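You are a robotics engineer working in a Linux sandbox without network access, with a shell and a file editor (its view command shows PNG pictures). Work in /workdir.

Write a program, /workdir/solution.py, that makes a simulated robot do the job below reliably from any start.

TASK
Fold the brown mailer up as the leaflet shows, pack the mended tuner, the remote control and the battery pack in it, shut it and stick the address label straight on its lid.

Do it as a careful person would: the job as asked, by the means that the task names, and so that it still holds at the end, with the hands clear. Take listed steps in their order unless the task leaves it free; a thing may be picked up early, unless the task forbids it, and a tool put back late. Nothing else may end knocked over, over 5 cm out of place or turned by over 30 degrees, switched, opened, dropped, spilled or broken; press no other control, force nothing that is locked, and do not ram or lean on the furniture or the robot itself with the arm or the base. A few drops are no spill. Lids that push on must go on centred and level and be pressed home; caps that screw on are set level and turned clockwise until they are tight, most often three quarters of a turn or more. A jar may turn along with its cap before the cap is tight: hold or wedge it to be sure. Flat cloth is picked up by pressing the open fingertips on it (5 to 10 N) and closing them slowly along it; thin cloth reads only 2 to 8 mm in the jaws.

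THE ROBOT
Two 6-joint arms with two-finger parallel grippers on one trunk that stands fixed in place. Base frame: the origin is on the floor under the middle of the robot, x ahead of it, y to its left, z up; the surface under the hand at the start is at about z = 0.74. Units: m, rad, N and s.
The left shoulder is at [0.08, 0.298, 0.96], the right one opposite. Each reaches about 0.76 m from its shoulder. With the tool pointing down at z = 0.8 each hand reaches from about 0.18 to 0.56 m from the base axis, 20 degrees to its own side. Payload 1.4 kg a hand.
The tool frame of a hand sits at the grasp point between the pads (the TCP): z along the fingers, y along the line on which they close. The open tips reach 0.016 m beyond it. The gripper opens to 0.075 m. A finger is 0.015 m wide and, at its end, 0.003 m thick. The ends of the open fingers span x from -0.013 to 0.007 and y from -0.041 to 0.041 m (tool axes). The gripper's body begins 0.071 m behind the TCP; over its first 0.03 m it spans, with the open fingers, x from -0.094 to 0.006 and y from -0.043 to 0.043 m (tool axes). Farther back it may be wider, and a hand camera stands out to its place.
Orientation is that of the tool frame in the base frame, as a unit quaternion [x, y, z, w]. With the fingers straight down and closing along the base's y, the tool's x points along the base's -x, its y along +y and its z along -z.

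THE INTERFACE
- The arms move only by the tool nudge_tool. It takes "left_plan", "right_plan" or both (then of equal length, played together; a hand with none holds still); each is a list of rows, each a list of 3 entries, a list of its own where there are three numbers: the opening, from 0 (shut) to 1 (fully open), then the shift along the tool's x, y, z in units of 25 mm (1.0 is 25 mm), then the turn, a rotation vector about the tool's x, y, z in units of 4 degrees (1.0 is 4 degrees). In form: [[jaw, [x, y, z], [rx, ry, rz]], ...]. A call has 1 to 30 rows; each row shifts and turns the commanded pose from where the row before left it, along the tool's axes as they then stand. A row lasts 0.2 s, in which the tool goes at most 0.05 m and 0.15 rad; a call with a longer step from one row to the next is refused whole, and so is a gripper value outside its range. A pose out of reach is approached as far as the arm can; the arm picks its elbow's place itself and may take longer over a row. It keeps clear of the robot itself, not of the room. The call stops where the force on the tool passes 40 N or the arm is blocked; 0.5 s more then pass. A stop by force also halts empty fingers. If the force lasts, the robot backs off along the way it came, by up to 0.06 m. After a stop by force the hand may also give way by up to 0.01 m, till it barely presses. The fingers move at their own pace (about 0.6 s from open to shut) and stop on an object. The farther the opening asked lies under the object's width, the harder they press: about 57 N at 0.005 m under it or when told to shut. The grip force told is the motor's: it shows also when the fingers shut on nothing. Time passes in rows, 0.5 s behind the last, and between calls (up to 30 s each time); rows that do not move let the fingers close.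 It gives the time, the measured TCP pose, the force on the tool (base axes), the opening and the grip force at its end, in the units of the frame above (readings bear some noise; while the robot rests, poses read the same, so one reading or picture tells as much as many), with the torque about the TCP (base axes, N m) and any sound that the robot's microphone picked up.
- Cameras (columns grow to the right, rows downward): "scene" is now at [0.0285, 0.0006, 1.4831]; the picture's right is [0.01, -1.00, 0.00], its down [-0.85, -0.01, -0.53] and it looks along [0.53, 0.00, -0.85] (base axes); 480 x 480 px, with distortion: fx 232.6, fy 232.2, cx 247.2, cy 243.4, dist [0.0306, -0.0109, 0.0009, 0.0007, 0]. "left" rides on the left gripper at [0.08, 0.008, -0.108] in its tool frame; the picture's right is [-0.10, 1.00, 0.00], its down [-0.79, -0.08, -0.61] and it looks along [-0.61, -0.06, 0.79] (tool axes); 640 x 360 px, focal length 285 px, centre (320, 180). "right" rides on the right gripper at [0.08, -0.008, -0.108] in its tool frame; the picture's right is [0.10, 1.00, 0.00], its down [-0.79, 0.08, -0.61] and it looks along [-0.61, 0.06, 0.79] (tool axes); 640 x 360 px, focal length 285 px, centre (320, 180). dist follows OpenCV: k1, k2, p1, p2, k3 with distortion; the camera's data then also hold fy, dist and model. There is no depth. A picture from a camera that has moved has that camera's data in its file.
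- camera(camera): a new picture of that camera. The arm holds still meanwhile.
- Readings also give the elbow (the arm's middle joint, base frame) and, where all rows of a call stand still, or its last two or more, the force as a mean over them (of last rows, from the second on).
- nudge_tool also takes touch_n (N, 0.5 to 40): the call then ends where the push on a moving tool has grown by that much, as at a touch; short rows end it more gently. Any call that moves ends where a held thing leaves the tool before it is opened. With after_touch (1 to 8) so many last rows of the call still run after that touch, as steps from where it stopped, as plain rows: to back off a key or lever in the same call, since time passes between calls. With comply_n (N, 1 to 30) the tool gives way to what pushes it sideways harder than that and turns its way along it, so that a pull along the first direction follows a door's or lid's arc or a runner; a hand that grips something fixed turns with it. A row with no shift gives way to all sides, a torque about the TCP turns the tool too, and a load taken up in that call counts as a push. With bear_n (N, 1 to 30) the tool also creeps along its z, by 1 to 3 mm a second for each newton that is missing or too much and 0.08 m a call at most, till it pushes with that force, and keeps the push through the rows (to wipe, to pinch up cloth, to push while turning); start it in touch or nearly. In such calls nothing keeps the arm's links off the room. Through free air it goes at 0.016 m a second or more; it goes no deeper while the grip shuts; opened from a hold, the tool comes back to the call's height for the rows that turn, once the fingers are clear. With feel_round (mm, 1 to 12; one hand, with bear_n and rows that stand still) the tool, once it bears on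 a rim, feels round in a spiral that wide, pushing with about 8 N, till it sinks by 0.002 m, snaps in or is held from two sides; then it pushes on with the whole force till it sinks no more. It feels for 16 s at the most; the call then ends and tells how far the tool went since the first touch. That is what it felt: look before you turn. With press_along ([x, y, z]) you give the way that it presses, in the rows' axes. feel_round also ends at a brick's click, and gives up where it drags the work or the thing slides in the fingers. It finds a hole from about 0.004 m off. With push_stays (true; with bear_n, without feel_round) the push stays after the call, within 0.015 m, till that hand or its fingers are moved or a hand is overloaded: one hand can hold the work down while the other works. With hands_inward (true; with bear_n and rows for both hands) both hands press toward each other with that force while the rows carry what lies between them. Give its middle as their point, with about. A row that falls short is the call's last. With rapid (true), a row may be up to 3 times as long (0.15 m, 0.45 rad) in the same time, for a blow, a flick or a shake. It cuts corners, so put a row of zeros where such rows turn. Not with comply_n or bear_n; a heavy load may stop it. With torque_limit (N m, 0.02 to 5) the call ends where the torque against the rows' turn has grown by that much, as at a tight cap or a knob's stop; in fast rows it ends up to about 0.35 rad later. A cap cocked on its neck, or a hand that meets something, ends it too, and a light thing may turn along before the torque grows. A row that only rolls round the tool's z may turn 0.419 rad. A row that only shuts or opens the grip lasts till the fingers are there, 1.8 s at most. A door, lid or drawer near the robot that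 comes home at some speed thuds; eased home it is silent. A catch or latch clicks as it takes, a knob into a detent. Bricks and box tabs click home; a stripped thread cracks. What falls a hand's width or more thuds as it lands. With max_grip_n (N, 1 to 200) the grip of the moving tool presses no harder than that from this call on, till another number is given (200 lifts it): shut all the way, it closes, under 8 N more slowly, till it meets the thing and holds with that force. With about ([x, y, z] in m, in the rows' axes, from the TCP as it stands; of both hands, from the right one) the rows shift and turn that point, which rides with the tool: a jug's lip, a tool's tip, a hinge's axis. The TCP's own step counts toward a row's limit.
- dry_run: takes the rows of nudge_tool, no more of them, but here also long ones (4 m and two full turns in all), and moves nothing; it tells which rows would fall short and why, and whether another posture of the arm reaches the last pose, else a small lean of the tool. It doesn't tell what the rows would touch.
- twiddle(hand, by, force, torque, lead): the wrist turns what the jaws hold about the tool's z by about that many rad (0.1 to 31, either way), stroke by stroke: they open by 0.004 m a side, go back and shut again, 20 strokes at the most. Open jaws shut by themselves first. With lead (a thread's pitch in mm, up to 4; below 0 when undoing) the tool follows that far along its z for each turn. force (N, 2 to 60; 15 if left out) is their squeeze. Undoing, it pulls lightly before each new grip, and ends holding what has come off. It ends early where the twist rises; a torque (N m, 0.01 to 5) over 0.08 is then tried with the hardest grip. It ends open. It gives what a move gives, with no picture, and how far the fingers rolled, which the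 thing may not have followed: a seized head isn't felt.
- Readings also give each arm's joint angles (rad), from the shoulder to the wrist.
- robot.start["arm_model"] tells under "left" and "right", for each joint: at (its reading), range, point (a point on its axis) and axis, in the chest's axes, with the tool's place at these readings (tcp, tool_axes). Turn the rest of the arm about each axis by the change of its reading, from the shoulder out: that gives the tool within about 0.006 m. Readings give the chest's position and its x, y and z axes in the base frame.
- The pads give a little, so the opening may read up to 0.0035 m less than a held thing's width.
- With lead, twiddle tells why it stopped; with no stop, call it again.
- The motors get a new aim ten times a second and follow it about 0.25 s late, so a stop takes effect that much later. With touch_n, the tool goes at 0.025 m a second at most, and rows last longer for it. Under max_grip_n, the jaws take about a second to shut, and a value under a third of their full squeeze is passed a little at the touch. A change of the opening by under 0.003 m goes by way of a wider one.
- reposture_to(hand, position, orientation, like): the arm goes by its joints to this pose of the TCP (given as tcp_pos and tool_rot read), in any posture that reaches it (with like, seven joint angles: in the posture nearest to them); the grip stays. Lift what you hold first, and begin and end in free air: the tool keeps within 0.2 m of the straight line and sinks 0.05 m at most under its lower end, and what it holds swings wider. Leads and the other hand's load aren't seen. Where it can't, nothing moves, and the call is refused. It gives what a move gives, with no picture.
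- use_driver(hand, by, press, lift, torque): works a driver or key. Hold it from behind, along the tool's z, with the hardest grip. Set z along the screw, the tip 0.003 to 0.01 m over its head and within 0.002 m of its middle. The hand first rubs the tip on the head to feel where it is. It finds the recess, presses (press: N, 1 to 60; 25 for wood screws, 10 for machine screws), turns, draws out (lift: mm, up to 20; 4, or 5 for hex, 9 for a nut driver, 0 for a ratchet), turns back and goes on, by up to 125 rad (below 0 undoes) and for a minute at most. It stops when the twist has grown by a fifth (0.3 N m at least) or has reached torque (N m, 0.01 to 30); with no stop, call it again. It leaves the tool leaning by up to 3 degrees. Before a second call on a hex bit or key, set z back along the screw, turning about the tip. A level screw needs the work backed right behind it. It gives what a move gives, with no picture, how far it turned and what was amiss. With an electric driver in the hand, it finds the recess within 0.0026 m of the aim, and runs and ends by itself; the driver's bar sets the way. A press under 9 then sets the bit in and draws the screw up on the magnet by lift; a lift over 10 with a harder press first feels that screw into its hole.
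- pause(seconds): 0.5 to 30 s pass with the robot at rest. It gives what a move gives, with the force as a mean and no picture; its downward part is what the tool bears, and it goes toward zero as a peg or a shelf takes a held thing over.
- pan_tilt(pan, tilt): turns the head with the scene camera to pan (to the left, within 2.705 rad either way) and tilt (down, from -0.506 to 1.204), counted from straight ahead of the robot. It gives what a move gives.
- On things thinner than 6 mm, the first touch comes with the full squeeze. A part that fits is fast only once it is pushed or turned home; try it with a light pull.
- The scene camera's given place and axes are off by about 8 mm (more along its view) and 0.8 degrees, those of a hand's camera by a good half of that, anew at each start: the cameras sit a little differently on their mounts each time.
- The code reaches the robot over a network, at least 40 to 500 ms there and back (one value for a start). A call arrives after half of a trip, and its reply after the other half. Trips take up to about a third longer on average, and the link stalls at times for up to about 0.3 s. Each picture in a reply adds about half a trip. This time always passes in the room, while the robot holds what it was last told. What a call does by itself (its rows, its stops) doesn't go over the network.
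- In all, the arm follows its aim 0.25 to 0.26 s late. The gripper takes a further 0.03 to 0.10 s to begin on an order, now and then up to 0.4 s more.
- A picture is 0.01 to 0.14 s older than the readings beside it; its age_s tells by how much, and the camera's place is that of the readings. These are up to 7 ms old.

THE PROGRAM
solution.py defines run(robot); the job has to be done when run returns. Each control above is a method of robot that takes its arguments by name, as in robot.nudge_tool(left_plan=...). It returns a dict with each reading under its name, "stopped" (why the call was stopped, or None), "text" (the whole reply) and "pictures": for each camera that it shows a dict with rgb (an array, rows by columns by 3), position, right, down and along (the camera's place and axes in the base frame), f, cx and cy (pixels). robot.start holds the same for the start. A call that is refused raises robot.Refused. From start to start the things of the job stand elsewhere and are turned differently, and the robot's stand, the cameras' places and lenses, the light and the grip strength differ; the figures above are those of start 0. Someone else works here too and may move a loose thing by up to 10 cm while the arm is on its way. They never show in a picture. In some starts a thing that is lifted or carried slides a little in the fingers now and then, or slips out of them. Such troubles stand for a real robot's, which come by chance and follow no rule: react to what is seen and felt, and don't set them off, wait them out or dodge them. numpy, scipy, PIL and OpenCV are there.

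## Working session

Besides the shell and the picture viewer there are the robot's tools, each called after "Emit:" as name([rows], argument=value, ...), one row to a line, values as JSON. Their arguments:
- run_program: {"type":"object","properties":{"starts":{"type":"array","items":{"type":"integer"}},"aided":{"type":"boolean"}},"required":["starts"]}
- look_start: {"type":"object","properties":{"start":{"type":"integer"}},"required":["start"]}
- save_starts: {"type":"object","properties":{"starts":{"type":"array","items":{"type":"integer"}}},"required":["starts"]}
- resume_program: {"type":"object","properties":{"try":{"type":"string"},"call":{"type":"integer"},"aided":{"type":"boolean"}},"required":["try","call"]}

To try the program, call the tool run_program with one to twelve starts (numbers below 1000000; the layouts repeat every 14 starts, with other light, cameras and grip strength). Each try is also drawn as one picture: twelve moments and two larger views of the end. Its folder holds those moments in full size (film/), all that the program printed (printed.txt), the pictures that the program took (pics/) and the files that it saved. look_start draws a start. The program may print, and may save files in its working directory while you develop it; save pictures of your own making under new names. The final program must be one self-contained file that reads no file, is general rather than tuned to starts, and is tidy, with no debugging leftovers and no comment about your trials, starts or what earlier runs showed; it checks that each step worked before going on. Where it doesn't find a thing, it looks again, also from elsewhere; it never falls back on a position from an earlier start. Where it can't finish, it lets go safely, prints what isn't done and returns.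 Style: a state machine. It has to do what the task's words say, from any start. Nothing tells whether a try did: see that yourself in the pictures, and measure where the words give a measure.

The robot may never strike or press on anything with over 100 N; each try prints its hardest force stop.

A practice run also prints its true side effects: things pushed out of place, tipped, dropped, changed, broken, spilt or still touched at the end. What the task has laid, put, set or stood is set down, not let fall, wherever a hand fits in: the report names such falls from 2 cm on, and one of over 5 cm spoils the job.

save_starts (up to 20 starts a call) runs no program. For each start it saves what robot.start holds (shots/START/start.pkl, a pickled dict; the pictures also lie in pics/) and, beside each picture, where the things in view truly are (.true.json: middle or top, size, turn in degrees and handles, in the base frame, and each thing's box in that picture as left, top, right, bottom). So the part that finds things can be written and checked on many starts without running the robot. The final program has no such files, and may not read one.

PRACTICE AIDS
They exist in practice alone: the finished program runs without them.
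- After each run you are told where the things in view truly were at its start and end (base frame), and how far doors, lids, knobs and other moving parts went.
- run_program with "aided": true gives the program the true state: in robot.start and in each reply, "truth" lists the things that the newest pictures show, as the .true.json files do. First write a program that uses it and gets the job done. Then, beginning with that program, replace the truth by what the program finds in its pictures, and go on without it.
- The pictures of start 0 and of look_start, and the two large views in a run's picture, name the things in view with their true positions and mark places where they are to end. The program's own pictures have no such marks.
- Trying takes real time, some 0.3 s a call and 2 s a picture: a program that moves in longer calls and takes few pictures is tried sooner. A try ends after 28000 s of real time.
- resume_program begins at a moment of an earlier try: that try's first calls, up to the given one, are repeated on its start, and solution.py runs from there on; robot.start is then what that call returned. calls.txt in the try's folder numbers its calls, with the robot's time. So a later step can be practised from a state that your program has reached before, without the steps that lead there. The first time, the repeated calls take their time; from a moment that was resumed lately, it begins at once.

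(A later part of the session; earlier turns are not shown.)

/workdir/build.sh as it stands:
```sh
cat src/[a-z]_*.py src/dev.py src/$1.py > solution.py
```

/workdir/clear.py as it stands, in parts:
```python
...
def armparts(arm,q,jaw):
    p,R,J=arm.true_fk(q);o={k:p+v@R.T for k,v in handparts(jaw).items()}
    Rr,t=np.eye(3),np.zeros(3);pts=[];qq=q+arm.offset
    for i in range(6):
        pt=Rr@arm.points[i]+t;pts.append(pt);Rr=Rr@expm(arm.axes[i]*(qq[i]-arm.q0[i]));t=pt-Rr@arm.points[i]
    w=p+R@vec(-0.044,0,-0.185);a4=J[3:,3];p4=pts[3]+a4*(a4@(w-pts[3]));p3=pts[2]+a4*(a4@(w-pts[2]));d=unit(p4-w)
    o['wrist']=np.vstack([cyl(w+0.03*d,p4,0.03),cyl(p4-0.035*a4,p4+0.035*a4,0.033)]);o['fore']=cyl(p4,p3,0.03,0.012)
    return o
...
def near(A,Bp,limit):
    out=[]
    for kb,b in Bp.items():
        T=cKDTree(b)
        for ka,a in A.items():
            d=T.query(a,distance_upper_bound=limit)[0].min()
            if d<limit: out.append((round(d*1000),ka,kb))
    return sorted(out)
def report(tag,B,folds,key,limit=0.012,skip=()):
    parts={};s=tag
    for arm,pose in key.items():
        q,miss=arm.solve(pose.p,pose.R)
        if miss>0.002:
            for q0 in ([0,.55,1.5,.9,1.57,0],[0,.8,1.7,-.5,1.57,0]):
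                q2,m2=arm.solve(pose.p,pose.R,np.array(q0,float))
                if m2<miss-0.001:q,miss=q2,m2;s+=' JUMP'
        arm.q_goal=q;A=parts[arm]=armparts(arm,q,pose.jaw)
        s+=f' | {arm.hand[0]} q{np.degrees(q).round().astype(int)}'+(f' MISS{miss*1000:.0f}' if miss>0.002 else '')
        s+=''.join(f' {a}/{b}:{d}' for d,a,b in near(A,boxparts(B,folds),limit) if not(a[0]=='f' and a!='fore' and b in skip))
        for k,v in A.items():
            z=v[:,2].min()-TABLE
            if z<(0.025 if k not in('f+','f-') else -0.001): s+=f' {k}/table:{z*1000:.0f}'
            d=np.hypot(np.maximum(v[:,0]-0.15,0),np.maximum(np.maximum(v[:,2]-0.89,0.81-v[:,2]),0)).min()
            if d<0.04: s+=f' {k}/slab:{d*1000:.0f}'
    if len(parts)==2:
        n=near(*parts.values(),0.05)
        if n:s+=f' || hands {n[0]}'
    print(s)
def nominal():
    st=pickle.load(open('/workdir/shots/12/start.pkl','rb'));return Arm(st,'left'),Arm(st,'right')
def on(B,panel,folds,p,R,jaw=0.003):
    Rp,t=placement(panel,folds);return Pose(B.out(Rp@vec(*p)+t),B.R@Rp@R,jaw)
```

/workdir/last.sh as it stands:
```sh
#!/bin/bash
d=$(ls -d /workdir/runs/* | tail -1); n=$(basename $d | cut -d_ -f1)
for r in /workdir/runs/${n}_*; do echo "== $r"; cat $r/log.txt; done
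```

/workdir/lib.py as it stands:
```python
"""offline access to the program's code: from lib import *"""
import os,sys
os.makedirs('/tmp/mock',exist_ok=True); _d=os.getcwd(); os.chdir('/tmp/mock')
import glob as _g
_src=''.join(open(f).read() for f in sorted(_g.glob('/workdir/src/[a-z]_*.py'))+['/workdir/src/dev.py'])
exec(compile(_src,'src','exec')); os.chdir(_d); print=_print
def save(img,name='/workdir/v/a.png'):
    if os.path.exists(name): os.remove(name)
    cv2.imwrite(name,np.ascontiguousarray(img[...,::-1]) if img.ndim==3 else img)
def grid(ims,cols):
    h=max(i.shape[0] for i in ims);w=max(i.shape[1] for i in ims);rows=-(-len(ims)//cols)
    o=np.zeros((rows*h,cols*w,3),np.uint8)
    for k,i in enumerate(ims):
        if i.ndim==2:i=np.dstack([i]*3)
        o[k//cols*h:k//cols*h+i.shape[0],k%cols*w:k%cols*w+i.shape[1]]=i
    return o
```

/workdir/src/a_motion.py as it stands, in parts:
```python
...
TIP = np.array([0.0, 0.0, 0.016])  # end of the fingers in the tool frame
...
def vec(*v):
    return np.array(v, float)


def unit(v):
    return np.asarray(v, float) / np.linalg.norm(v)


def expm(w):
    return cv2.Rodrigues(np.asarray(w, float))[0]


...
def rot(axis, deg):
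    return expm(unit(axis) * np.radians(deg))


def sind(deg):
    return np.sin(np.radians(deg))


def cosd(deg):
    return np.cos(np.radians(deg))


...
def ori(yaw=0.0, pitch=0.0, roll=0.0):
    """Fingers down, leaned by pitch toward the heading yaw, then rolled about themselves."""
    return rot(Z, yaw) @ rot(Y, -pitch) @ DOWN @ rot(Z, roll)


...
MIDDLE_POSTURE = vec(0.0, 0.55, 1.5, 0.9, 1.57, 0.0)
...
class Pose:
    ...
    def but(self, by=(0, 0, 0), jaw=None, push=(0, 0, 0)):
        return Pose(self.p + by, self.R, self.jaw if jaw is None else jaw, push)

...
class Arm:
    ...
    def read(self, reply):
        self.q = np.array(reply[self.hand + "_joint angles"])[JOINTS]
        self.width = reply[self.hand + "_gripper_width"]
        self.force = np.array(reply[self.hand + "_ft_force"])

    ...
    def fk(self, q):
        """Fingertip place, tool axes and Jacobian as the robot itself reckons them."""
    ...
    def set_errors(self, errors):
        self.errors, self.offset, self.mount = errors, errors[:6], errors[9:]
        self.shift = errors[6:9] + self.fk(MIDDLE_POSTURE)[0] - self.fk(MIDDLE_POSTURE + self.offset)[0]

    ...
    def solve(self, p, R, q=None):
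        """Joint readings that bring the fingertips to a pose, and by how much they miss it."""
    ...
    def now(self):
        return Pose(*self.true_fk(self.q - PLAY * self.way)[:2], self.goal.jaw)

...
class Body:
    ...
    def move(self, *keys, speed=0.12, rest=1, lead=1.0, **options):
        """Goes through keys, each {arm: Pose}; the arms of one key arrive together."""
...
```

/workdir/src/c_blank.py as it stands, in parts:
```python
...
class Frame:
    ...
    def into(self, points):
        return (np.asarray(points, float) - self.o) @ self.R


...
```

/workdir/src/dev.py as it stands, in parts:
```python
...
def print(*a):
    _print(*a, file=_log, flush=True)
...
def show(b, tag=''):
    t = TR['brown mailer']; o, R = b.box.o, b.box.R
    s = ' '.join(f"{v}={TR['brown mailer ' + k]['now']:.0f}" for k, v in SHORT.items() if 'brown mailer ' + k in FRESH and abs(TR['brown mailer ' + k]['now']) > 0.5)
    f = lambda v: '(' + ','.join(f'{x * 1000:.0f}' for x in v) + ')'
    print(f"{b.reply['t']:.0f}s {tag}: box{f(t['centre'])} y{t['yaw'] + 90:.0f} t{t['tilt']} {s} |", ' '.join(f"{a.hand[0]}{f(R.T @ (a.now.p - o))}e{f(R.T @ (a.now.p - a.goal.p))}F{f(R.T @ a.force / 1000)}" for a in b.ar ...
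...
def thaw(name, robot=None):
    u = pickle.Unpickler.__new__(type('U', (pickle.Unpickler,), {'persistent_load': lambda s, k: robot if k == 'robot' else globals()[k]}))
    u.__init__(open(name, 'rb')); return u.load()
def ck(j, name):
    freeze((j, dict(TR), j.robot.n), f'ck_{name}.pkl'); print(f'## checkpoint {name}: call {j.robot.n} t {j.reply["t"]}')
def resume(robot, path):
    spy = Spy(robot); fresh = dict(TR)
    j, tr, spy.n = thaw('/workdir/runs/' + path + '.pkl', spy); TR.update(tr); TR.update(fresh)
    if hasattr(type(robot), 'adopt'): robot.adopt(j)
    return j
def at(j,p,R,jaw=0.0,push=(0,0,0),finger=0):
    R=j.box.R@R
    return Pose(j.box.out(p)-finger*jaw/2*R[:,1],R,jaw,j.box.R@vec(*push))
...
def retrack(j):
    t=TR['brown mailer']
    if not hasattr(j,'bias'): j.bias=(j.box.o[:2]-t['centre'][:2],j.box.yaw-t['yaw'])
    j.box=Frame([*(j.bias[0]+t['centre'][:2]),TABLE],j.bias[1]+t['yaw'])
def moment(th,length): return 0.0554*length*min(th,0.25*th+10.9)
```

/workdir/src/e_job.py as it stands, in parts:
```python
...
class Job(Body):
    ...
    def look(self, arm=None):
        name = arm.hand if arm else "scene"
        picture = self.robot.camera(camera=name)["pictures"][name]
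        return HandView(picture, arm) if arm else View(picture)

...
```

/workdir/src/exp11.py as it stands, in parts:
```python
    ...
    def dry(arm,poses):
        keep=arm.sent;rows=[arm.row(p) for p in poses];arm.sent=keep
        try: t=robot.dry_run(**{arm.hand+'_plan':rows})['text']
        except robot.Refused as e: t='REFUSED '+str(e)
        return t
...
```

Emit:
resume_program(try="014_start12", call=29, aided=true)

```text
start 12: the program ran to its end; ended at 120 s after 214 calls; force stops 0; side effects: parcel is still touched; picture: runs/021_start12/film.png
truly, at the start (base frame, m): brown mailer middle [0.362, -0.005, 0.741], turned -93.0 degrees; mended tuner middle [0.496, 0.295, 0.749], turned -1.0 degrees; brown mailer inside top [0.366, -0.006, 0.743], turned -93.0 degrees; remote control middle [0.332, 0.303, 0.748], turned -89.0 degrees; battery pack middle [0.663, 0.245, 0.748], turned -66.0 degrees; address label middle [0.358, -0.433, 0.815], turned -68.0 degrees; brown mailer left inner wall middle [0.374, 0.213, 0.741], turned to 0.0 degrees (shut 90.0, open 0.0); brown mailer left wall top middle [0.372, 0.174, 0.741], turned to 0.0 degrees (shut 90.0, open 0.0); brown mailer right outer wall middle [0.354, -0.145, 0.741], turned to 0.0 degrees (shut 90.0, open 0.0); brown mailer right front ear middle [0.256, -0.129, 0.741], turned to -0.0 degrees (shut 90.0, open 0.0); brown mailer left outer wall middle [0.37, 0.134, 0.741], turned to 0.0 degrees (shut 90.0, open 0.0); brown mailer right wall top middle [0.352, -0.185, 0.741], turned to 0.0 degrees (shut 90.0, open 0.0); brown mailer front wall middle [0.262, 0.0, 0.741], turned to 0.0 degrees (shut 90.0, open 0.0); brown mailer left front ear middle [0.27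, 0.129, 0.741], turned to -0.0 degrees (shut 90.0, open 0.0); brown mailer right inner wall middle [0.35, -0.224, 0.741], turned to 0.0 degrees (shut 90.0, open 0.0); brown mailer right back ear middle [0.454, -0.14, 0.741], turned to 0.0 degrees (shut 90.0, open 0.0)
truly, at the end (base frame, m): brown mailer middle [0.362, -0.005, 0.741], turned -93.0 degrees; mended tuner middle [0.496, 0.295, 0.749], turned -1.0 degrees; brown mailer inside top [0.366, -0.006, 0.743], turned -93.0 degrees; remote control middle [0.332, 0.303, 0.748], turned -89.0 degrees; address label middle [0.358, -0.433, 0.815], turned -68.0 degrees; brown mailer back wall middle [0.462, -0.011, 0.741], turned to 0.0 degrees (shut 90.0, open 0.0); brown mailer left outer wall middle [0.37, 0.134, 0.741], turned to 0.0 degrees (shut 90.0, open 0.0); brown mailer left back ear middle [0.468, 0.118, 0.741], turned to 0.0 degrees (shut 90.0, open 0.0); brown mailer front wall middle [0.262, 0.0, 0.742], turned to 0.0 degrees (shut 90.0, open 0.0); brown mailer left wall top middle [0.372, 0.174, 0.742], turned to -0.0 degrees (shut 90.0, open 0.0); brown mailer left front ear middle [0.27, 0.129, 0.741], turned to 0.0 degrees (shut 90.0, open 0.0); brown mailer lid middle [0.561, -0.017, 0.742], turned to -0.0 degrees (shut 90.0, open 0.0); brown mailer right back ear middle [0.454, -0.14, 0.742], turned to 0.0 degrees (shut 90.0, open 0.0); brown mailer right outer wall middle [0.354, -0.145, 0.741], turned to 0.0 degrees (shut 90.0, open 0.0); brown mailer left lid wing middle [0.568, 0.103, 0.742], turned to 0.0 degrees (shut 90.0, open 0.0); brown mailer left inner wall middle [0.374, 0.213, 0.742], turned to -0.0 degrees (shut 90.0, open 0.0)
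truly, parts that move: brown mailer left inner wall turns from 90 (shut) to 0 (open) degrees: 0 at the start, 0 to 0 on the way, -0 at the end; brown mailer left wall top turns from 90 (shut) to 0 (open) degrees: 0 at the start, 0 to 0 on the way, -0 at the end; brown mailer right outer wall turns from 90 (shut) to 0 (open) degrees: 0 at the start, 0 to 0 on the way, 0 at the end; brown mailer right front ear turns from 90 (shut) to 0 (open) degrees: -0 at the start, -0 to -0 on the way, -0 at the end; brown mailer left outer wall turns from 90 (shut) to 0 (open) degrees: 0 at the start, 0 to 0 on the way, 0 at the end; brown mailer right wall top turns from 90 (shut) to 0 (open) degrees: 0 at the start, 0 to 0 on the way, 0 at the end; brown mailer front wall turns from 90 (shut) to 0 (open) degrees: 0 at the start, 0 to 0 on the way, 0 at the end; brown mailer left front ear turns from 90 (shut) to 0 (open) degrees: -0 at the start, -0 to -0 on the way, 0 at the end
```

```bash
cd /workdir && bash last.sh; python3 - <<'E'
from lib import *
D=thaw('/workdir/runs/021_start12/dry.pkl')
for k in (0,1,40,160): print(D[k][3][:700],'\n')
E
```

```text
== /workdir/runs/021_start12
114s press0 [-0.005  0.012 -0.018]: box(362,-5,741) y-3 t0  | l(35,27,5)e(0,-3,2)F(-3,1,6) r(-67,-422,209)e(-3,-2,-1)F(-0,1,-2)
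115s press5 [-0.015  0.014 -0.03 ]: box(362,-5,741) y-3 t0  | l(35,27,5)e(-0,-3,2)F(-2,0,9) r(-66,-422,210)e(-2,-2,-0)F(-0,-0,-2)
116s press10 [-0.022  0.021 -0.042]: box(362,-5,741) y-3 t0  | l(34,27,4)e(-1,-3,1)F(1,-1,16) r(-66,-422,210)e(-2,-3,0)F(0,1,-2)
118s press15 [-0.03   0.028 -0.054]: box(362,-5,741) y-3 t0  | l(34,27,3)e(-1,-3,0)F(-1,-1,19) r(-66,-422,210)e(-2,-2,0)F(0,-0,-2)
119s press20 [-0.037  0.033 -0.064]: box(362,-5,741) y-3 t0  | l(33,28,3)e(-2,-2,-0)F(-1,-1,25) r(-66,-422,210)e(-2,-3,0)F(0,-0,-2)
120s press25 [-0.042  0.042 -0.072]: box(362,-5,741) y-3 t0  | l(31,30,-1)e(-4,0,-4)F(-2,-2,29) r(-66,-422,210)e(-2,-3,0)F(1,0,-2)
right hand would fall short: row 17, 18, 19, 20, 21, 22, 23, 24, 25, 26, 27, 28, 29, 30 (row 17: the arm would meet the other arm; short by 0.011 m and 0.0 rad; no clear posture reaches the last pose from here) 

right hand would fall short: row 23, 24, 25, 26, 27, 28, 29, 30 (row 23: the arm would meet the other arm; short by 0.006 m and 0.0 rad; no clear posture reaches the last pose from here) 

right hand would fall short: row 11, 12, 13, 14, 15, 16, 17, 18, 19, 20, 21, 22, 23, 24, 25, 26, 27, 28, 29, 30 (row 11: the arm would meet the other arm; short by 0.005 m and 0.0 rad; no clear posture reaches the last pose from here) 

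right hand would fall short: row 22, 23, 24, 25, 26, 27, 28, 29, 30 (row 22: the arm would meet the robot's body; short by 0.009 m and 0.0 rad; no clear posture reaches the last pose from here) 
```

```bash
cd /workdir && cat > t_dry.py <<'E'
from clear import *
import re,collections
D=thaw('/workdir/runs/021_start12/dry.pkl');L,R=nominal();L.set_errors(np.zeros(15));R.set_errors(np.zeros(15))
res=collections.defaultdict(list)
for q,sent,poses,t in D:
    m=re.search(r'\(row (\d+): the arm would meet the (\w+).*?short by ([\d.]+) m and ([\d.]+)',t)
    if not m or int(m[1])==1: res[t[:12]+(t[t.find('('):][8:40])].append(0);continue
    k=int(m[1])-1;P=poses[k];w=unit(poses[0].p-poses[-1].p);p=P.p+w*0.002+P.R@TIP
    qr,miss=R.solve(p,P.R,MIDDLE_POSTURE);A=armparts(R,qr,P.jaw)
    if m[2]=='other':
        ql,_=L.solve(sent.p+sent.R@TIP,sent.R,q)
        n=near(A,armparts(L,ql,P.jaw),0.1)[0];n2=near(A,armparts(L,q,P.jaw),0.1)[0]
        res[(P.jaw,)+tuple(sorted(x.rstrip('+-') for x in n[1:]))].append((n[0],n2[0],round(float(m[3])*1000)))
    else:
        n=min((round(1000*np.hypot(np.maximum(v[:,0]-0.15,0),np.maximum(np.maximum(v[:,2]-0.89,0.81-v[:,2]),0)).min()),k) for k,v in A.items())
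        res['slab',n[1]].append(n[0])
for k,v in res.items():print(k,len(v),sorted(v)[::max(1,len(v)//10)])
E
python3 t_dry.py
```

```text
(0, 'plate', 'plate') 18 [(1, 2, 3), (2, 2, 8), (2, 3, 6), (7, 10, 10), (14, 16, 5), (15, 11, 9), (16, 19, 4), (17, 17, 10), (18, 19, 10), (21, 22, 9), (22, 25, 6), (23, 25, 7), (25, 24, 11), (32, 34, 8), (33, 35, 7), (35, 34, 9), (36, 38, 3), (38, 35, 8)]
(0, 'f', 'f') 19 [(0, 0, 4), (0, 0, 5), (0, 0, 5), (0, 0, 5), (0, 0, 6), (0, 0, 6), (0, 0, 6), (0, 0, 7), (0, 0, 9), (0, 0, 9), (0, 0, 9), (0, 0, 9), (0, 0, 9), (0, 1, 3), (0, 1, 9), (0, 1, 12), (1, 0, 5), (1, 0, 8), (1, 1, 7)]
every row is 3 [0, 0, 0]
(0, 'f', 'plate') 16 [(0, 0, 5), (0, 0, 8), (0, 1, 3), (0, 1, 8), (0, 1, 8), (1, 0, 10), (1, 1, 9), (1, 1, 10), (1, 5, 4), (7, 8, 11), (13, 16, 8), (13, 18, 6), (16, 19, 3), (19, 17, 8), (31, 32, 8), (38, 33, 11)]
right hand wjoint 6 at its end (1 is at the  5 [0, 0, 0, 0, 0]
(0, 'f', 'motor') 2 [(1, 0, 4), (12, 16, 6)]
(0, 'cam', 'plate') 9 [(0, 1, 5), (1, 0, 8), (1, 1, 5), (5, 2, 10), (17, 21, 6), (22, 19, 12), (29, 28, 4), (37, 26, 10), (48, 37, 9)]
(0, 'motor', 'plate') 3 [(3, 3, 5), (8, 11, 9), (42, 45, 4)]
(0.075, 'f', 'f') 19 [(0, 0, 4), (0, 0, 6), (0, 0, 7), (0, 0, 9), (0, 0, 10), (0, 0, 10), (0, 0, 11), (0, 1, 3), (0, 1, 11), (1, 0, 8), (1, 1, 6), (1, 1, 7), (1, 1, 7), (1, 1, 10), (1, 1, 10), (1, 1, 11), (1, 2, 6), (1, 2, 6), (4, 7, 7)]
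(0.075, 'cam', 'plate') 2 [(1, 0, 10), (1, 1, 9)]
(0.075, 'f', 'plate') 20 [(0, 1, 10), (1, 0, 7), (1, 0, 10), (1, 1, 5), (1, 1, 9), (1, 1, 11), (1, 9, 8), (2, 13, 6), (12, 17, 8), (16, 26, 3)]
right hand wthe arm would meet the robot's b 6 [0, 0, 0, 0, 0, 0]
(0.075, 'f', 'motor') 5 [(0, 1, 10), (0, 1, 10), (1, 0, 7), (1, 1, 5), (2, 1, 4)]
(0.075, 'plate', 'plate') 7 [(0, 0, 9), (2, 1, 6), (5, 13, 5), (10, 13, 4), (11, 8, 6), (18, 22, 3), (26, 23, 6)]
(0, 'cam', 'motor') 14 [(0, 1, 10), (1, 1, 5), (1, 1, 5), (1, 1, 6), (1, 1, 7), (1, 1, 8), (1, 1, 9), (1, 1, 9), (1, 2, 3), (1, 2, 5), (2, 1, 8), (4, 1, 5), (29, 17, 7), (61, 51, 6)]
right hand wthe arm would meet the other arm 1 [0]
(0, 'cam', 'cam') 3 [(1, 1, 4), (1, 1, 7), (1, 1, 10)]
('slab', 'cam') 33 [0, 0, 0, 0, 0, 0, 0, 0, 0, 0, 1]
('slab', 'f+') 3 [0, 0, 0]
('slab', 'motor') 1 [1]
('slab', 'plate') 11 [0, 0, 0, 0, 0, 0, 0, 1, 2, 3, 4]
```

```bash
cd /workdir && cat > t_dry.py <<'E'
from clear import *
import re
D=thaw('/workdir/runs/021_start12/dry.pkl');L,R=nominal();L.set_errors(np.zeros(15));R.set_errors(np.zeros(15))
O=[];S=[]
for q,sent,poses,t in D:
    m=re.search(r'\(row (\d+): the arm would meet the (\w+).*?short by ([\d.]+) m and ([\d.]+)',t)
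    if not m or int(m[1])==1: continue
    k=int(m[1])-1;P=poses[k];w=unit(poses[0].p-poses[-1].p);p=P.p+w*(float(m[3])-0.003)+P.R@TIP
    if m[2]=='other':O.append((p,P.R,sent.p+sent.R@TIP,sent.R,P.jaw,L.fk(q)))
    else:S.append((p,P.R))
def dist(x,o,meas):
    seg=np.linspace([x[0],0,-x[1]],[-0.044,0,-0.185],20)
    pl,Rl=o[5][:2] if meas else o[2:4]
    return np.linalg.norm((o[0]+seg@o[1].T)[:,None]-(pl+seg@Rl.T),axis=2).min()-x[2]
for meas in (0,1):
  for jaw in (0,0.075):
    r=least_squares(lambda x:[dist(x,o,meas) for o in O if o[4]==jaw],[-0.02,0.08,0.12],loss='soft_l1',f_scale=0.003);print(meas,jaw,r.x,np.percentile(r.fun,[0,10,50,90,100]))
def sd(x,s):
    v=s[0]+np.linspace([x[0],0,-x[1]],[-0.044,0,-0.185],20)@s[1].T
    return np.hypot(np.maximum(v[:,0]-x[3],0),np.maximum(v[:,2]-x[4],0)).min()-x[2]
r=least_squares(lambda x:[sd(x,s) for s in S],[-0.02,0.08,0.06,0.12,0.88],loss='soft_l1',f_scale=0.003);print(r.x,np.percentile(r.fun,[0,10,50,90,100]))
E
python3 t_dry.py
```

```text
0 0 [-0.0192  0.43    0.1369] [-0.0232 -0.0089 -0.0001  0.0245  0.109 ]
0 0.075 [-0.0417  0.2392  0.1363] [-0.0162 -0.0074 -0.      0.0084  0.0212]
1 0 [-0.0459  0.2018  0.1405] [-0.0248 -0.0092  0.0005  0.0235  0.099 ]
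1 0.075 [-0.0517  0.2224  0.1325] [-0.0253 -0.01    0.      0.0087  0.0244]
[-0.0026  0.1975  0.0605  0.152   0.9196] [-0.0563 -0.0175  0.0002  0.0193  0.0351]
```

```bash
cd /workdir && cat > t_dry.py <<'E'
from clear import *
import re
D=thaw('/workdir/runs/021_start12/dry.pkl');L,R=nominal();L.set_errors(np.zeros(15));R.set_errors(np.zeros(15))
def skel(arm,q):
    p,R,J=arm.fk(q);Rr,t=np.eye(3),np.zeros(3);pts=[]
    for i in range(6):
        pt=Rr@arm.points[i]+t;pts.append(pt);Rr=Rr@expm(arm.axes[i]*(q[i]-arm.q0[i]));t=pt-Rr@arm.points[i]
    return np.array(pts[1:]+[p+R@vec(-0.044,0,-0.185),p+R@vec(-0.044,0,-0.085),p-R@TIP])
names='J2 J3 J4 J5 J6 w plate tcp'.split()
O=[];S=[]
for q,sent,poses,t in D:
    m=re.search(r'\(row (\d+): the arm would meet the (\w+).*?short by ([\d.]+) m and ([\d.]+)',t)
    if not m or int(m[1])<3 or float(m[4])>0.01: continue
    k=int(m[1])-1;P=poses[k];w=unit(poses[0].p-poses[-1].p);p=P.p+w*(float(m[3])-0.003)+P.R@TIP
    qr,miss=R.solve(p,P.R,MIDDLE_POSTURE)
    if miss>0.001: continue
    if m[2]=='other':O.append((skel(R,qr),skel(L,q),qr,q,P.jaw))
    else:S.append(skel(R,qr))
print(len(O),len(S))
A=np.array([np.linalg.norm(o[0][:,None]-o[1],axis=2) for o in O])*1000
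for o,a in list(zip(O,A))[::4]:
    T=[(0,0,0)]
    print(np.degrees(o[3][5]).round(),np.degrees(o[2]).round(),'ww %d pp %d tt %d pw %d wp %d 44 %d 55 %d'%(a[5,5],a[6,6],a[7,7],a[6,5],a[5,6],a[2,2],a[3,3]),((o[0][6]-o[1][6])@L.fk(o[3])[1]*1000).round(),((o[1][6]-o[0][6])@R.fk(o[2])[1]*1000).round())
S=np.array(S)
for s in S[::3]: print((s[[5,6,7]][:,[0,2]]*1000).round().ravel())
E
python3 t_dry.py
```

```text
137 45
-40.0 [ 54.  22. 103.  48.  89. -65.] ww 156 pp 131 tt 124 pw 150 wp 190 44 158 55 139 [ -16. -129.  -24.] [  35. -120.   44.]
-40.0 [34. 43. 75. 62. 90. 51.] ww 137 pp 91 tt 82 pw 156 wp 143 44 155 55 95 [-85.   8.  31.] [53. 73. 12.]
-40.0 [ 49.  22. 102.  52.  87. -25.] ww 153 pp 123 tt 154 pw 148 wp 182 44 156 55 123 [ -40. -115.  -16.] [-76. -87.  42.]
-40.0 [36. 38. 96. 43. 88. 22.] ww 142 pp 97 tt 116 pw 184 wp 114 44 156 55 102 [-55. -34.  73.] [-38.  83. -32.]
-40.0 [ 37.  27. 100.  30.  74.  18.] ww 145 pp 60 tt 66 pw 115 wp 152 44 172 55 102 [-56. -23.  -1.] [-18.  30.  49.]
-40.0 [ 50.  25. 102.  57.  91.  15.] ww 152 pp 133 tt 183 pw 167 wp 176 44 144 55 123 [ -43. -127.    1.] [-132.  -11.   16.]
-40.0 [ 35.  33. 100.  29.  82.  15.] ww 146 pp 73 tt 74 pw 156 wp 129 44 171 55 102 [-57.  -8.  45.] [-20.  70.   7.]
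11.0 [ 32.  27. 109.  34.  96. -20.] ww 132 pp 126 tt 176 pw 164 wp 161 44 144 55 96 [  -8. -126.    5.] [-123.   32.    0.]
11.0 [ 49.  17. 115.   8.  99. -11.] ww 150 pp 103 tt 59 pw 100 wp 196 44 187 55 165 [ 80. -38. -53.] [ -0. -53.  89.]
11.0 [ 47.  16. 107.  40.  98.  29.] ww 164 pp 137 tt 126 pw 125 wp 221 44 182 55 166 [ 83. -87. -66.] [-92.   9. 101.]
11.0 [ 32.  30. 110.  28.  93. -38.] ww 129 pp 118 tt 169 pw 169 wp 146 44 143 55 92 [  -8. -115.   24.] [-117.  -11.  -12.]
11.0 [ 26.  33. 104.  32.  79. -43.] ww 142 pp 119 tt 165 pw 166 wp 161 44 149 55 99 [ -32. -114.   17.] [-118.   17.    9.]
11.0 [24. 32. 97. 42. 88. 45.] ww 142 pp 137 tt 137 pw 159 wp 183 44 147 55 103 [ -59. -123.  -17.] [ 48. 126.  24.]
11.0 [ 34.  16. 116.  21.  69. -79.] ww 148 pp 110 tt 92 pw 112 wp 197 44 178 55 127 [ 43. -90. -48.] [  9. -71.  83.]
11.0 [ 34.  27. 107.  48.  90.  -8.] ww 138 pp 144 tt 187 pw 173 wp 172 44 136 55 105 [  24. -142.   -3.] [-141.   29.   -5.]
38.0 [ 50.  23. 102.  32. 106.   7.] ww 150 pp 111 tt 78 pw 108 wp 202 44 173 55 161 [ 96. -19. -53.] [-57. -22.  93.]
38.0 [ 40.  24. 107.  28. 107.  62.] ww 131 pp 104 tt 70 pw 121 wp 176 44 157 55 115 [ 58. -81. -31.] [ 5. 91. 51.]
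38.0 [ 41.  31. 108.  24.  76. -42.] ww 131 pp 107 tt 86 pw 162 wp 145 44 152 55 111 [ 97. -39.  24.] [-57. -91.  -2.]
38.0 [39. 25. 98. 54. 92. 88.] ww 144 pp 141 tt 103 pw 143 wp 199 44 148 55 121 [ 97. -91. -46.] [ 18. 131.  50.]
38.0 [ 43.  27. 100.  48.  84. -16.] ww 136 pp 132 tt 132 pw 153 wp 180 44 142 55 123 [120. -54. -20.] [-110.  -70.   25.]
38.0 [ 41.  23. 108.  24.  85.  20.] ww 131 pp 94 tt 67 pw 114 wp 177 44 161 55 118 [ 78. -45. -30.] [-71.   8.  63.]
38.0 [ 42.  30. 107.  30.  79. -43.] ww 132 pp 115 tt 95 pw 163 wp 152 44 149 55 115 [106. -43.  17.] [ -56. -101.    0.]
-45.0 [ 34.  12. 117.  48.  88. -73.] ww 150 pp 146 tt 211 pw 151 wp 203 44 153 55 116 [-105.  -93.  -43.] [ -80. -113.   49.]
-45.0 [ 28.  16. 117.  32.  77. -52.] ww 139 pp 110 tt 169 pw 126 wp 185 44 152 55 100 [-97. -41. -30.] [-90. -17.  61.]
-45.0 [ 23.  26. 112.  27.  79.   4.] ww 140 pp 117 tt 161 pw 158 wp 166 44 148 55 97 [-117.   -1.    6.] [-36. 110.  20.]
-45.0 [ 43.   9. 120.  37.  96.  24.] ww 148 pp 127 tt 174 pw 131 wp 201 44 164 55 134 [ -63. -101.  -45.] [-100.   35.   71.]
-45.0 [ 35.  12. 128.   6.  94. -21.] ww 134 pp 92 tt 146 pw 115 wp 173 44 172 55 107 [-80. -38. -27.] [-65.  33.  57.]
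-45.0 [ 33.  10. 123.  26.  77. -80.] ww 143 pp 109 tt 142 pw 119 wp 191 44 166 55 113 [-73. -72. -38.] [-25. -77.  74.]
76.0 [ 44.  28.  99.  41.  90. -43.] ww 133 pp 114 tt 91 pw 134 wp 180 44 148 55 116 [111.   6. -25.] [-71. -77.  47.]
76.0 [ 43.  25. 101.  39.  81. -33.] ww 140 pp 117 tt 87 pw 123 wp 194 44 160 55 123 [109.  13. -44.] [-66. -69.  69.]
76.0 [  47.   14.  125.   42.   91. -100.] ww 234 pp 237 tt 186 pw 258 wp 254 44 233 55 213 [237.  16.   2.] [  75. -225.   -8.]
76.0 [ 43.  24. 102.  34. 106.   4.] ww 141 pp 119 tt 101 pw 121 wp 193 44 164 55 125 [106. -28. -48.] [-81.  56.  67.]
76.0 [ 38.  30. 103.  18.  95.   1.] ww 122 pp 91 tt 71 pw 123 wp 159 44 155 55 92 [ 71. -55. -15.] [-50.  67.  36.]
76.0 [ 41.  16. 130.  14. 101.  -0.] ww 219 pp 189 tt 169 pw 219 wp 231 44 244 55 191 [186. -33.  13.] [-179.   46.   40.]
76.0 [ 42.  14. 136.  10.  95.  31.] ww 238 pp 206 tt 175 pw 240 wp 245 44 263 55 210 [204. -21.  26.] [-157.  129.   39.]
[250. 910. 310. 835. 316. 760.]
[221. 933. 221. 833. 181. 764.]
[216. 969. 213. 873. 250. 800.]
[191. 969. 222. 874. 207. 796.]
[176. 966. 195. 872. 211. 795.]
[176. 921. 207. 832. 222. 753.]
[244. 931. 298. 847. 303. 768.]
[257. 909. 313. 843. 316. 776.]
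[219. 956. 219. 856. 196. 787.]
[210. 934. 221. 846. 253. 770.]
[228. 921. 221. 821. 181. 757.]
[208. 971. 216. 871. 184. 799.]
[210. 954. 222. 858. 259. 787.]
[204. 973. 210. 875. 190. 800.]
[197. 976. 201. 878. 237. 806.]
```

```bash
cd /workdir
python3 - <<'E'
s=open('clear.py').read()
s=s.replace("""            d=np.hypot(np.maximum(v[:,0]-0.15,0),np.maximum(np.maximum(v[:,2]-0.89,0.81-v[:,2]),0)).min()
            if d<0.04: s+=f' {k}/slab:{d*1000:.0f}'
""","""        w=pose.p+pose.R@vec(-0.044,0,-0.185);c=pose.p+pose.R@vec(0.085,0,-0.135);W.append((w,c))
        if w[0]<0.26: s+=f' wrist@{w[0]*1000:.0f},{w[2]*1000:.0f}'
        if c[0]<0.21: s+=f' cam@{c[0]*1000:.0f},{c[2]*1000:.0f}'
""").replace("parts={};s=tag","parts={};s=tag;W=[]").replace("""near(*parts.values(),0.05)
""","""near(*parts.values(),0.03);N=np.linalg.norm
        if N(W[0][0]-W[1][0])<0.19: s+=f' ww{N(W[0][0]-W[1][0])*1000:.0f}'
        cw=min(N(W[0][0]-W[1][1]),N(W[0][1]-W[1][0]))
        if cw<0.13: s+=f' cw{cw*1000:.0f}'
""")
open('clear.py','w').write(s)
E
cat > src/exp10.py <<'E'
def run(robot):
    j=resume(robot,'014_start12/ck_cal');retrack(j)
    L,R=j.left,j.right
    def edge(th,r=0.073,F=0,T=0,down=0,tilt=8,dz=0,jaw=0.075,pitch=0):
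        return at(j,(-0.064-r*cosd(th),-0.04,0.0015+r*sind(th)+dz),rot(Y,-tilt)@ori(90,pitch),jaw,(F*cosd(th)+T*sind(th),0,-F*sind(th)+T*cosd(th)-down),1)
    hold=at(j,(0.035,0.03,0.003),ori(-60,22))
    j.move({L:hold.but(0.08*Z)},{L:hold.but(0.015*Z)},speed=0.2)
    j.move({L:hold},{L:hold.but(push=-3*Z)},{L:hold.but(0.033*X,push=-3*Z+2*X)},speed=0.025);retrack(j);show(j,'drag')
    hold=at(j,j.box.into(L.now.p)*[1,1,0]+0.003*Z,ori(-60,22))
    j.move({L:hold,R:edge(0,0.08,dz=0.08)},{R:edge(0,0.08,dz=0.015)},speed=0.2)
    j.move({R:edge(0,0.08,dz=-0.0015)},{L:hold.but(push=-12*Z),R:edge(0,0.08,dz=-0.0015,down=6)},speed=0.025);show(j,'down')
    j.move({R:edge(0,F=7,dz=-0.0015,down=5)},{R:edge(0,F=7,dz=-0.0015,down=1)},speed=0.025);show(j,'in')
    for th in (10,20,25):
        j.move({R:edge(th,F=7,T=moment(th,0.2)/0.073)},speed=0.05);show(j,f'arc{th}')
    j.move({R:edge(22,0.085)},{R:edge(0,0.08,dz=0.005)},speed=0.08);show(j,'free')
    j.move({R:edge(0,0.08,dz=-0.0015,down=2)},{R:edge(0,F=6,dz=-0.0015)},speed=0.025);show(j,'in')
    for th in (15,30,45,60,75):
        j.move({R:edge(th,0.073-0.012*sind(th),F=6-th/15,T=moment(th,0.2)/0.073,pitch=max(0,th-30)/1.5,jaw=0.075-th*0.0006,tilt=8+th/12)},speed=0.05);show(j,f'arc{th}')
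    def grip(th,jaw=0.0,r=0.033,**k): return on(j,'front',{'front':th},(-0.064-r,-0.02,0.0015),ori(30,90,-90),jaw,**k)
    j.move({R:grip(75,0.02,0.058)},{R:grip(75,0.015)},speed=0.04);show(j,'straddle')
    j.move({R:grip(75)},rest=4);show(j,f'pinch {R.width}')
    j.move({L:hold},{L:hold.but(0.03*Z)},{L:at(j,(0.0,0.2,0.12),ori(-70,45),0.075)});show(j,'left off')
    ck(j,'pinch')
    for th in (100,115,130):
        j.move({R:grip(th)});show(j,f'fold{th} {R.width}')
    j.look(L)
    for th in (110,87,70,55):
        j.move({R:grip(th)});show(j,f'fold{th}')
    j.look(L);ck(j,'front')
E
bash build.sh exp10 && python3 mock.py 12
```

```text
time 57 calls 25
```

Emit:
resume_program(try="014_start12", call=29, aided=true)

```text
start 12: the program ran to its end; ended at 114 s after 36 calls; force stops 0; side effects: none; picture: runs/022_start12/film.png
truly, at the start (base frame, m): brown mailer middle [0.362, -0.005, 0.741], turned -93.0 degrees; mended tuner middle [0.496, 0.295, 0.749], turned -1.0 degrees; brown mailer inside top [0.366, -0.006, 0.743], turned -93.0 degrees; remote control middle [0.332, 0.303, 0.748], turned -89.0 degrees; battery pack middle [0.663, 0.245, 0.748], turned -66.0 degrees; address label middle [0.358, -0.433, 0.815], turned -68.0 degrees; brown mailer left inner wall middle [0.374, 0.213, 0.741], turned to 0.0 degrees (shut 90.0, open 0.0); brown mailer left wall top middle [0.372, 0.174, 0.741], turned to 0.0 degrees (shut 90.0, open 0.0); brown mailer right outer wall middle [0.354, -0.145, 0.741], turned to 0.0 degrees (shut 90.0, open 0.0); brown mailer right front ear middle [0.256, -0.129, 0.741], turned to -0.0 degrees (shut 90.0, open 0.0); brown mailer left outer wall middle [0.37, 0.134, 0.741], turned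 to 0.0 degrees (shut 90.0, open 0.0); brown mailer right wall top middle [0.352, -0.185, 0.741], turned to 0.0 degrees (shut 90.0, open 0.0); brown mailer front wall middle [0.262, 0.0, 0.741], turned to 0.0 degrees (shut 90.0, open 0.0); brown mailer left front ear middle [0.27, 0.129, 0.741], turned to -0.0 degrees (shut 90.0, open 0.0); brown mailer right inner wall middle [0.35, -0.224, 0.741], turned to 0.0 degrees (shut 90.0, open 0.0); brown mailer right back ear middle [0.454, -0.14, 0.741], turned to 0.0 degrees (shut 90.0, open 0.0)
truly, at the end (base frame, m): brown mailer middle [0.381, -0.007, 0.741], turned -94.0 degrees; mended tuner middle [0.496, 0.295, 0.749], turned -1.0 degrees; brown mailer inside top [0.385, -0.007, 0.743], turned -94.0 degrees; remote control middle [0.332, 0.303, 0.748], turned -89.0 degrees; battery pack middle [0.663, 0.245, 0.748], turned -66.0 degrees; address label middle [0.358, -0.433, 0.815], turned -68.0 degrees; brown mailer front wall middle [0.281, 0.0, 0.742], turned to 0.0 degrees (shut 90.0, open 0.0); brown mailer right front ear middle [0.273, -0.129, 0.742], turned to 0.1 degrees (shut 90.0, open 0.0); brown mailer left inner wall middle [0.397, 0.212, 0.742], turned to 0.0 degrees (shut 90.0, open 0.0); brown mailer left wall top middle [0.394, 0.172, 0.742], turned to 0.0 degrees (shut 90.0, open 0.0); brown mailer right outer wall middle [0.371, -0.147, 0.742], turned to 0.0 degrees (shut 90.0, open 0.0); brown mailer left outer wall middle [0.391, 0.133, 0.741], turned to -0.0 degrees (shut 90.0, open 0.0); brown mailer left front ear middle [0.291, 0.128, 0.742], turned to 0.2 degrees (shut 90.0, open 0.0); brown mailer right wall top middle [0.369, -0.186, 0.742], turned to 0.0 degrees (shut 90.0, open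 0.0); brown mailer left back ear middle [0.489, 0.115, 0.742], turned to 0.0 degrees (shut 90.0, open 0.0); brown mailer back wall middle [0.482, -0.014, 0.742], turned to 0.0 degrees (shut 90.0, open 0.0)
truly, parts that move: brown mailer left inner wall turns from 90 (shut) to 0 (open) degrees: 0 at the start, 0 to 0 on the way, 0 at the end; brown mailer left wall top turns from 90 (shut) to 0 (open) degrees: 0 at the start, 0 to 0 on the way, 0 at the end; brown mailer right outer wall turns from 90 (shut) to 0 (open) degrees: 0 at the start, 0 to 0 on the way, 0 at the end; brown mailer right front ear turns from 90 (shut) to 0 (open) degrees: -0 at the start, -0 to 0.1 on the way, 0.1 at the end; brown mailer left outer wall turns from 90 (shut) to 0 (open) degrees: 0 at the start, 0 to 0 on the way, -0 at the end; brown mailer right wall top turns from 90 (shut) to 0 (open) degrees: 0 at the start, 0 to 0 on the way, 0 at the end; brown mailer front wall turns from 90 (shut) to 0 (open) degrees: 0 at the start, 0 to 0.1 on the way, 0 at the end; brown mailer left front ear turns from 90 (shut) to 0 (open) degrees: -0 at the start, -0 to 0.2 on the way, 0.2 at the end
```

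```bash
cd /workdir && bash last.sh
```

```text
== /workdir/runs/022_start12
64s drag: box(381,-7,741) y-4 t0  | l(39,30,7)e(-9,-4,4)F(-7,1,7) r(-75,-424,209)e(-0,0,-0)F(-4,1,-1)
72s down: box(383,-7,741) y-4 t0  | l(48,32,5)e(9,2,2)F(0,1,16) r(-110,-46,-1)e(-4,-6,-6)F(-2,-1,6)
   !! right hand out of reach, approached as far as the arm can: row 3 (row 3: the arm would meet the other arm; short by 0.006 m and 0.017 rad)
74s in: box(383,-7,741) y-4 t0  | l(49,32,5)e(10,2,2)F(1,3,18) r(-105,-44,0)e(-5,-4,-5)F(-1,1,2)
   !! right hand out of reach, approached as far as the arm can: row 2 (row 2: the arm would meet the other arm; short by 0.03 m and 0.087 rad)
76s arc10: box(383,-7,741) y-4 t0  | l(49,32,5)e(10,2,2)F(1,2,18) r(-106,-45,-1)e(-7,-5,-20)F(-1,-1,0)
   !! right hand out of reach, approached as far as the arm can: row 1 (row 1: the arm would meet the other arm; short by 0.01 m and 0.035 rad)
78s arc20: box(383,-7,741) y-4 t0  | l(49,32,5)e(10,2,2)F(0,3,17) r(-106,-45,-1)e(-11,-5,-32)F(-1,-1,-1)
   !! right hand out of reach, approached as far as the arm can: row 1 (row 1: the arm would meet the other arm; short by 0.017 m and 0.035 rad)
79s arc25: box(383,-7,741) y-4 t0  | l(49,32,5)e(10,2,2)F(2,2,17) r(-106,-45,0)e(-13,-5,-37)F(-1,-0,0)
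   !! right hand out of reach, approached as far as the arm can: row 1 (row 1: the arm would meet the other arm; short by 0.01 m and 0.017 rad)
81s free: box(383,-7,741) y-4 t0  | l(49,32,5)e(10,2,2)F(0,3,18) r(-104,-48,4)e(3,-8,-8)F(-1,0,0)
   !! right hand out of reach, approached as far as the arm can: row 5 (row 5: the arm would meet the other arm; short by 0.01 m and 0.035 rad)
84s in: box(383,-7,741) y-4 t0  | l(49,32,5)e(10,2,2)F(1,3,18) r(-106,-43,1)e(-6,-3,-4)F(-1,-1,-0)
   !! right hand out of reach, approached as far as the arm can: row 2 (row 2: the arm would meet the other arm; short by 0.028 m and 0.07 rad)
86s arc15: box(383,-7,741) y-4 t0  | l(49,32,5)e(10,2,2)F(0,2,17) r(-106,-46,-0)e(-7,-6,-25)F(-2,-1,0)
   !! right hand out of reach, approached as far as the arm can: row 2 (row 2: the arm would meet the other arm; short by 0.023 m and 0.07 rad)
88s arc30: box(382,-7,741) y-4 t0  | l(48,32,5)e(9,2,2)F(1,3,18) r(-94,-37,22)e(0,3,-18)F(-1,-1,2)
The hand's aim could not be set: it found no way there; nothing moved
   !! right hand out of reach, approached as far as the arm can: row 2 (row 2: the arm would meet the other arm; short by 0.02 m and 0.07 rad)
89s arc45: box(382,-7,741) y-4 t0  | l(48,32,5)e(9,2,2)F(-0,2,17) r(-80,-33,39)e(7,7,-13)F(1,3,-1)
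91s arc60: box(382,-7,741) y-4 t0  | l(48,32,5)e(9,2,2)F(2,3,17) r(-47,-32,77)e(30,8,17)F(2,3,-1)
92s arc75: box(382,-7,741) y-4 t0  | l(48,32,5)e(9,2,2)F(1,3,18) r(-34,-32,84)e(32,8,19)F(1,3,-1)
95s straddle: box(382,-7,741) y-4 t0  | l(48,32,5)e(9,2,2)F(1,1,18) r(-69,-20,35)e(3,-0,1)F(-0,-0,1)
97s pinch 0.0: box(382,-7,741) y-4 t0  | l(48,32,5)e(9,2,2)F(1,2,17) r(-69,-20,35)e(4,-0,1)F(-1,-3,2)
101s left off: box(381,-7,741) y-4 t0  | l(-3,200,117)e(-3,0,-3)F(4,-1,-0) r(-69,-20,35)e(4,0,2)F(0,-4,0)
## checkpoint pinch: call 56 t 101.2
103s fold100 0.0: box(381,-7,741) y-4 t0  | l(-3,200,119)e(-3,0,-1)F(4,1,-0) r(-54,-18,37)e(5,2,3)F(-3,-2,1)
105s fold115 0.0: box(381,-7,741) y-4 t0  | l(-4,200,118)e(-4,0,-2)F(3,0,-1) r(-47,-20,34)e(3,-0,2)F(-3,-1,1)
106s fold130 0.0: box(381,-7,741) y-4 t0  | l(-4,200,118)e(-4,0,-2)F(4,0,0) r(-39,-19,30)e(4,1,3)F(-6,-1,1)
108s fold110: box(381,-7,741) y-4 t0  | l(-4,200,118)e(-4,0,-2)F(4,0,-1) r(-48,-19,37)e(5,1,5)F(3,1,-1)
110s fold87: box(381,-7,741) y-4 t0  | l(-4,200,118)e(-4,0,-2)F(3,-0,0) r(-61,-21,38)e(4,-1,3)F(4,2,-2)
112s fold70: box(381,-7,741) y-4 t0  | l(-4,200,119)e(-4,-0,-1)F(4,0,-0) r(-71,-22,35)e(4,-2,3)F(2,2,-2)
113s fold55: box(381,-7,741) y-4 t0  | l(-4,200,119)e(-4,-0,-1)F(4,-0,-0) r(-79,-23,28)e(4,-3,-1)F(0,0,3)
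## checkpoint front: call 65 t 113.3
```

```bash
cd /workdir && python3 - <<'E'
s=open('t_dry.py').read().split("A=np.array")[0]
exec(s)
def segd(a,b,c,d):
    return np.linalg.norm(np.linspace(a,b,25)[:,None]-np.linspace(c,d,25),axis=2).min()
print((O[0][0]*1000).round())
M=np.array([[[segd(o[0][i],o[0][i+1],o[1][k],o[1][k+1]) for k in range(1,7)] for i in range(1,7)] for o in O])*1000
M=np.minimum(M,M.transpose(0,2,1))
for i in range(6):
    for k in range(i,6): print(names[i+1],names[k+1],np.percentile(M[:,i,k],[0,3,10,25,50,75,90]).round())
E
```

```text
137 45
[[  72. -284.  960.]
 [ 130. -205. 1205.]
 [ 269.  -16. 1113.]
 [ 297.   23. 1044.]
 [ 276.   -4. 1004.]
 [ 274.   -9. 1042.]
 [ 279.    2.  943.]
 [ 304.  -28.  871.]]
J3 J3 [115. 124. 135. 144. 153. 165. 176.]
J3 J4 [ 78.  90. 100. 105. 118. 133. 147.]
J3 J5 [ 78.  90. 100. 105. 119. 135. 148.]
J3 J6 [117. 122. 131. 139. 146. 155. 167.]
J3 w [117. 122. 131. 139. 146. 155. 166.]
J3 plate [135. 144. 156. 172. 186. 199. 209.]
J4 J4 [ 78.  86.  91.  96. 103. 110. 128.]
J4 J5 [ 77.  85.  89.  95. 101. 109. 121.]
J4 J6 [ 81.  85.  93. 100. 110. 118. 125.]
J4 w [ 81.  84.  92.  98. 108. 115. 124.]
J4 plate [ 83.  94. 109. 119. 129. 142. 154.]
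J5 J5 [ 77.  85.  90.  96. 105. 118. 131.]
J5 J6 [ 81.  85.  93.  99. 109. 117. 124.]
J5 w [ 72.  80.  87.  94. 102. 112. 120.]
J5 plate [ 72.  80.  92. 101. 114. 131. 142.]
J6 J6 [ 98. 106. 111. 118. 125. 136. 144.]
J6 w [ 72.  80.  93. 102. 114. 131. 140.]
J6 plate [ 72.  80.  93. 103. 117. 135. 143.]
w w [ 38.  60.  77.  91. 109. 127. 138.]
w plate [ 35.  58.  71.  88. 105. 122. 137.]
plate plate [ 32.  38.  58.  74.  99. 123. 140.]
```

```bash
cd /workdir && python3 - <<'E'
s=open('t_dry.py').read().split("A=np.array")[0].replace("O.append((skel(R,qr),skel(L,q),qr,q,P.jaw))","O.append((skel(R,qr),skel(L,q),qr,q,skel(L,L.solve(sent.p+sent.R@TIP,sent.R,q)[0]),P.jaw))")
exec(s)
def segd(a,b,c,d):
    return np.linalg.norm(np.linspace(a,b,25)[:,None]-np.linspace(c,d,25),axis=2).min()
def segs(s,arm,q):
    p,Rr,_=arm.fk(q);c=p+Rr@vec(0.085,0,-0.135)
    return [(s[1],s[2]),(s[2],s[3]),(s[3],s[4]),(s[4],s[7]),(c,c)]
for li in (1,4):
    M=np.array([[[segd(*a,*b) for b in segs(o[li],L,o[3])] for a in segs(o[0],R,o[2])] for o in O])*1000
    M=np.minimum(M,M.transpose(0,2,1))
    print(np.percentile(M[:,:3,:3].min((1,2)),[0,3,10,25,50,75,90]).round())
    from scipy.optimize import differential_evolution as de
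    iu=np.triu_indices(5);Mx=M[:,iu[0],iu[1]]
    r=de(lambda x:np.minimum(np.abs((Mx-x).min(1)),15).mean(),[(0,140)]*15,seed=1,maxiter=400,tol=1e-4)
    act=np.bincount((Mx-r.x).argmin(1),minlength=15)
    print([(int(a),int(b),round(x),int(n)) for a,b,x,n in zip(*iu,r.x,act)],np.percentile((Mx-r.x).min(1),[0,3,10,25,50,75,90,97,100]).round())
E
```

```text
137 45
[ 77.  85.  88.  92.  99. 104. 113.]
[(0, 0, 140, 20), (0, 1, 75, 0), (0, 2, 88, 4), (0, 3, 46, 0), (0, 4, 81, 0), (1, 1, 99, 77), (1, 2, 16, 0), (1, 3, 93, 0), (1, 4, 61, 9), (2, 2, 84, 0), (2, 3, 95, 23), (2, 4, 31, 2), (3, 3, 27, 0), (3, 4, 5, 1), (4, 4, 63, 1)] [-25. -18. -10.  -6.   0.   4.  10.  14.  27.]
[ 79.  84.  88.  93.  99. 105. 112.]
[(0, 0, 49, 0), (0, 1, 109, 50), (0, 2, 109, 0), (0, 3, 137, 6), (0, 4, 98, 0), (1, 1, 95, 52), (1, 2, 22, 0), (1, 3, 80, 0), (1, 4, 61, 9), (2, 2, 89, 2), (2, 3, 90, 14), (2, 4, 31, 2), (3, 3, 26, 0), (3, 4, 5, 1), (4, 4, 63, 1)] [-28. -13.  -8.  -4.   0.   3.   6.  14.  24.]
```

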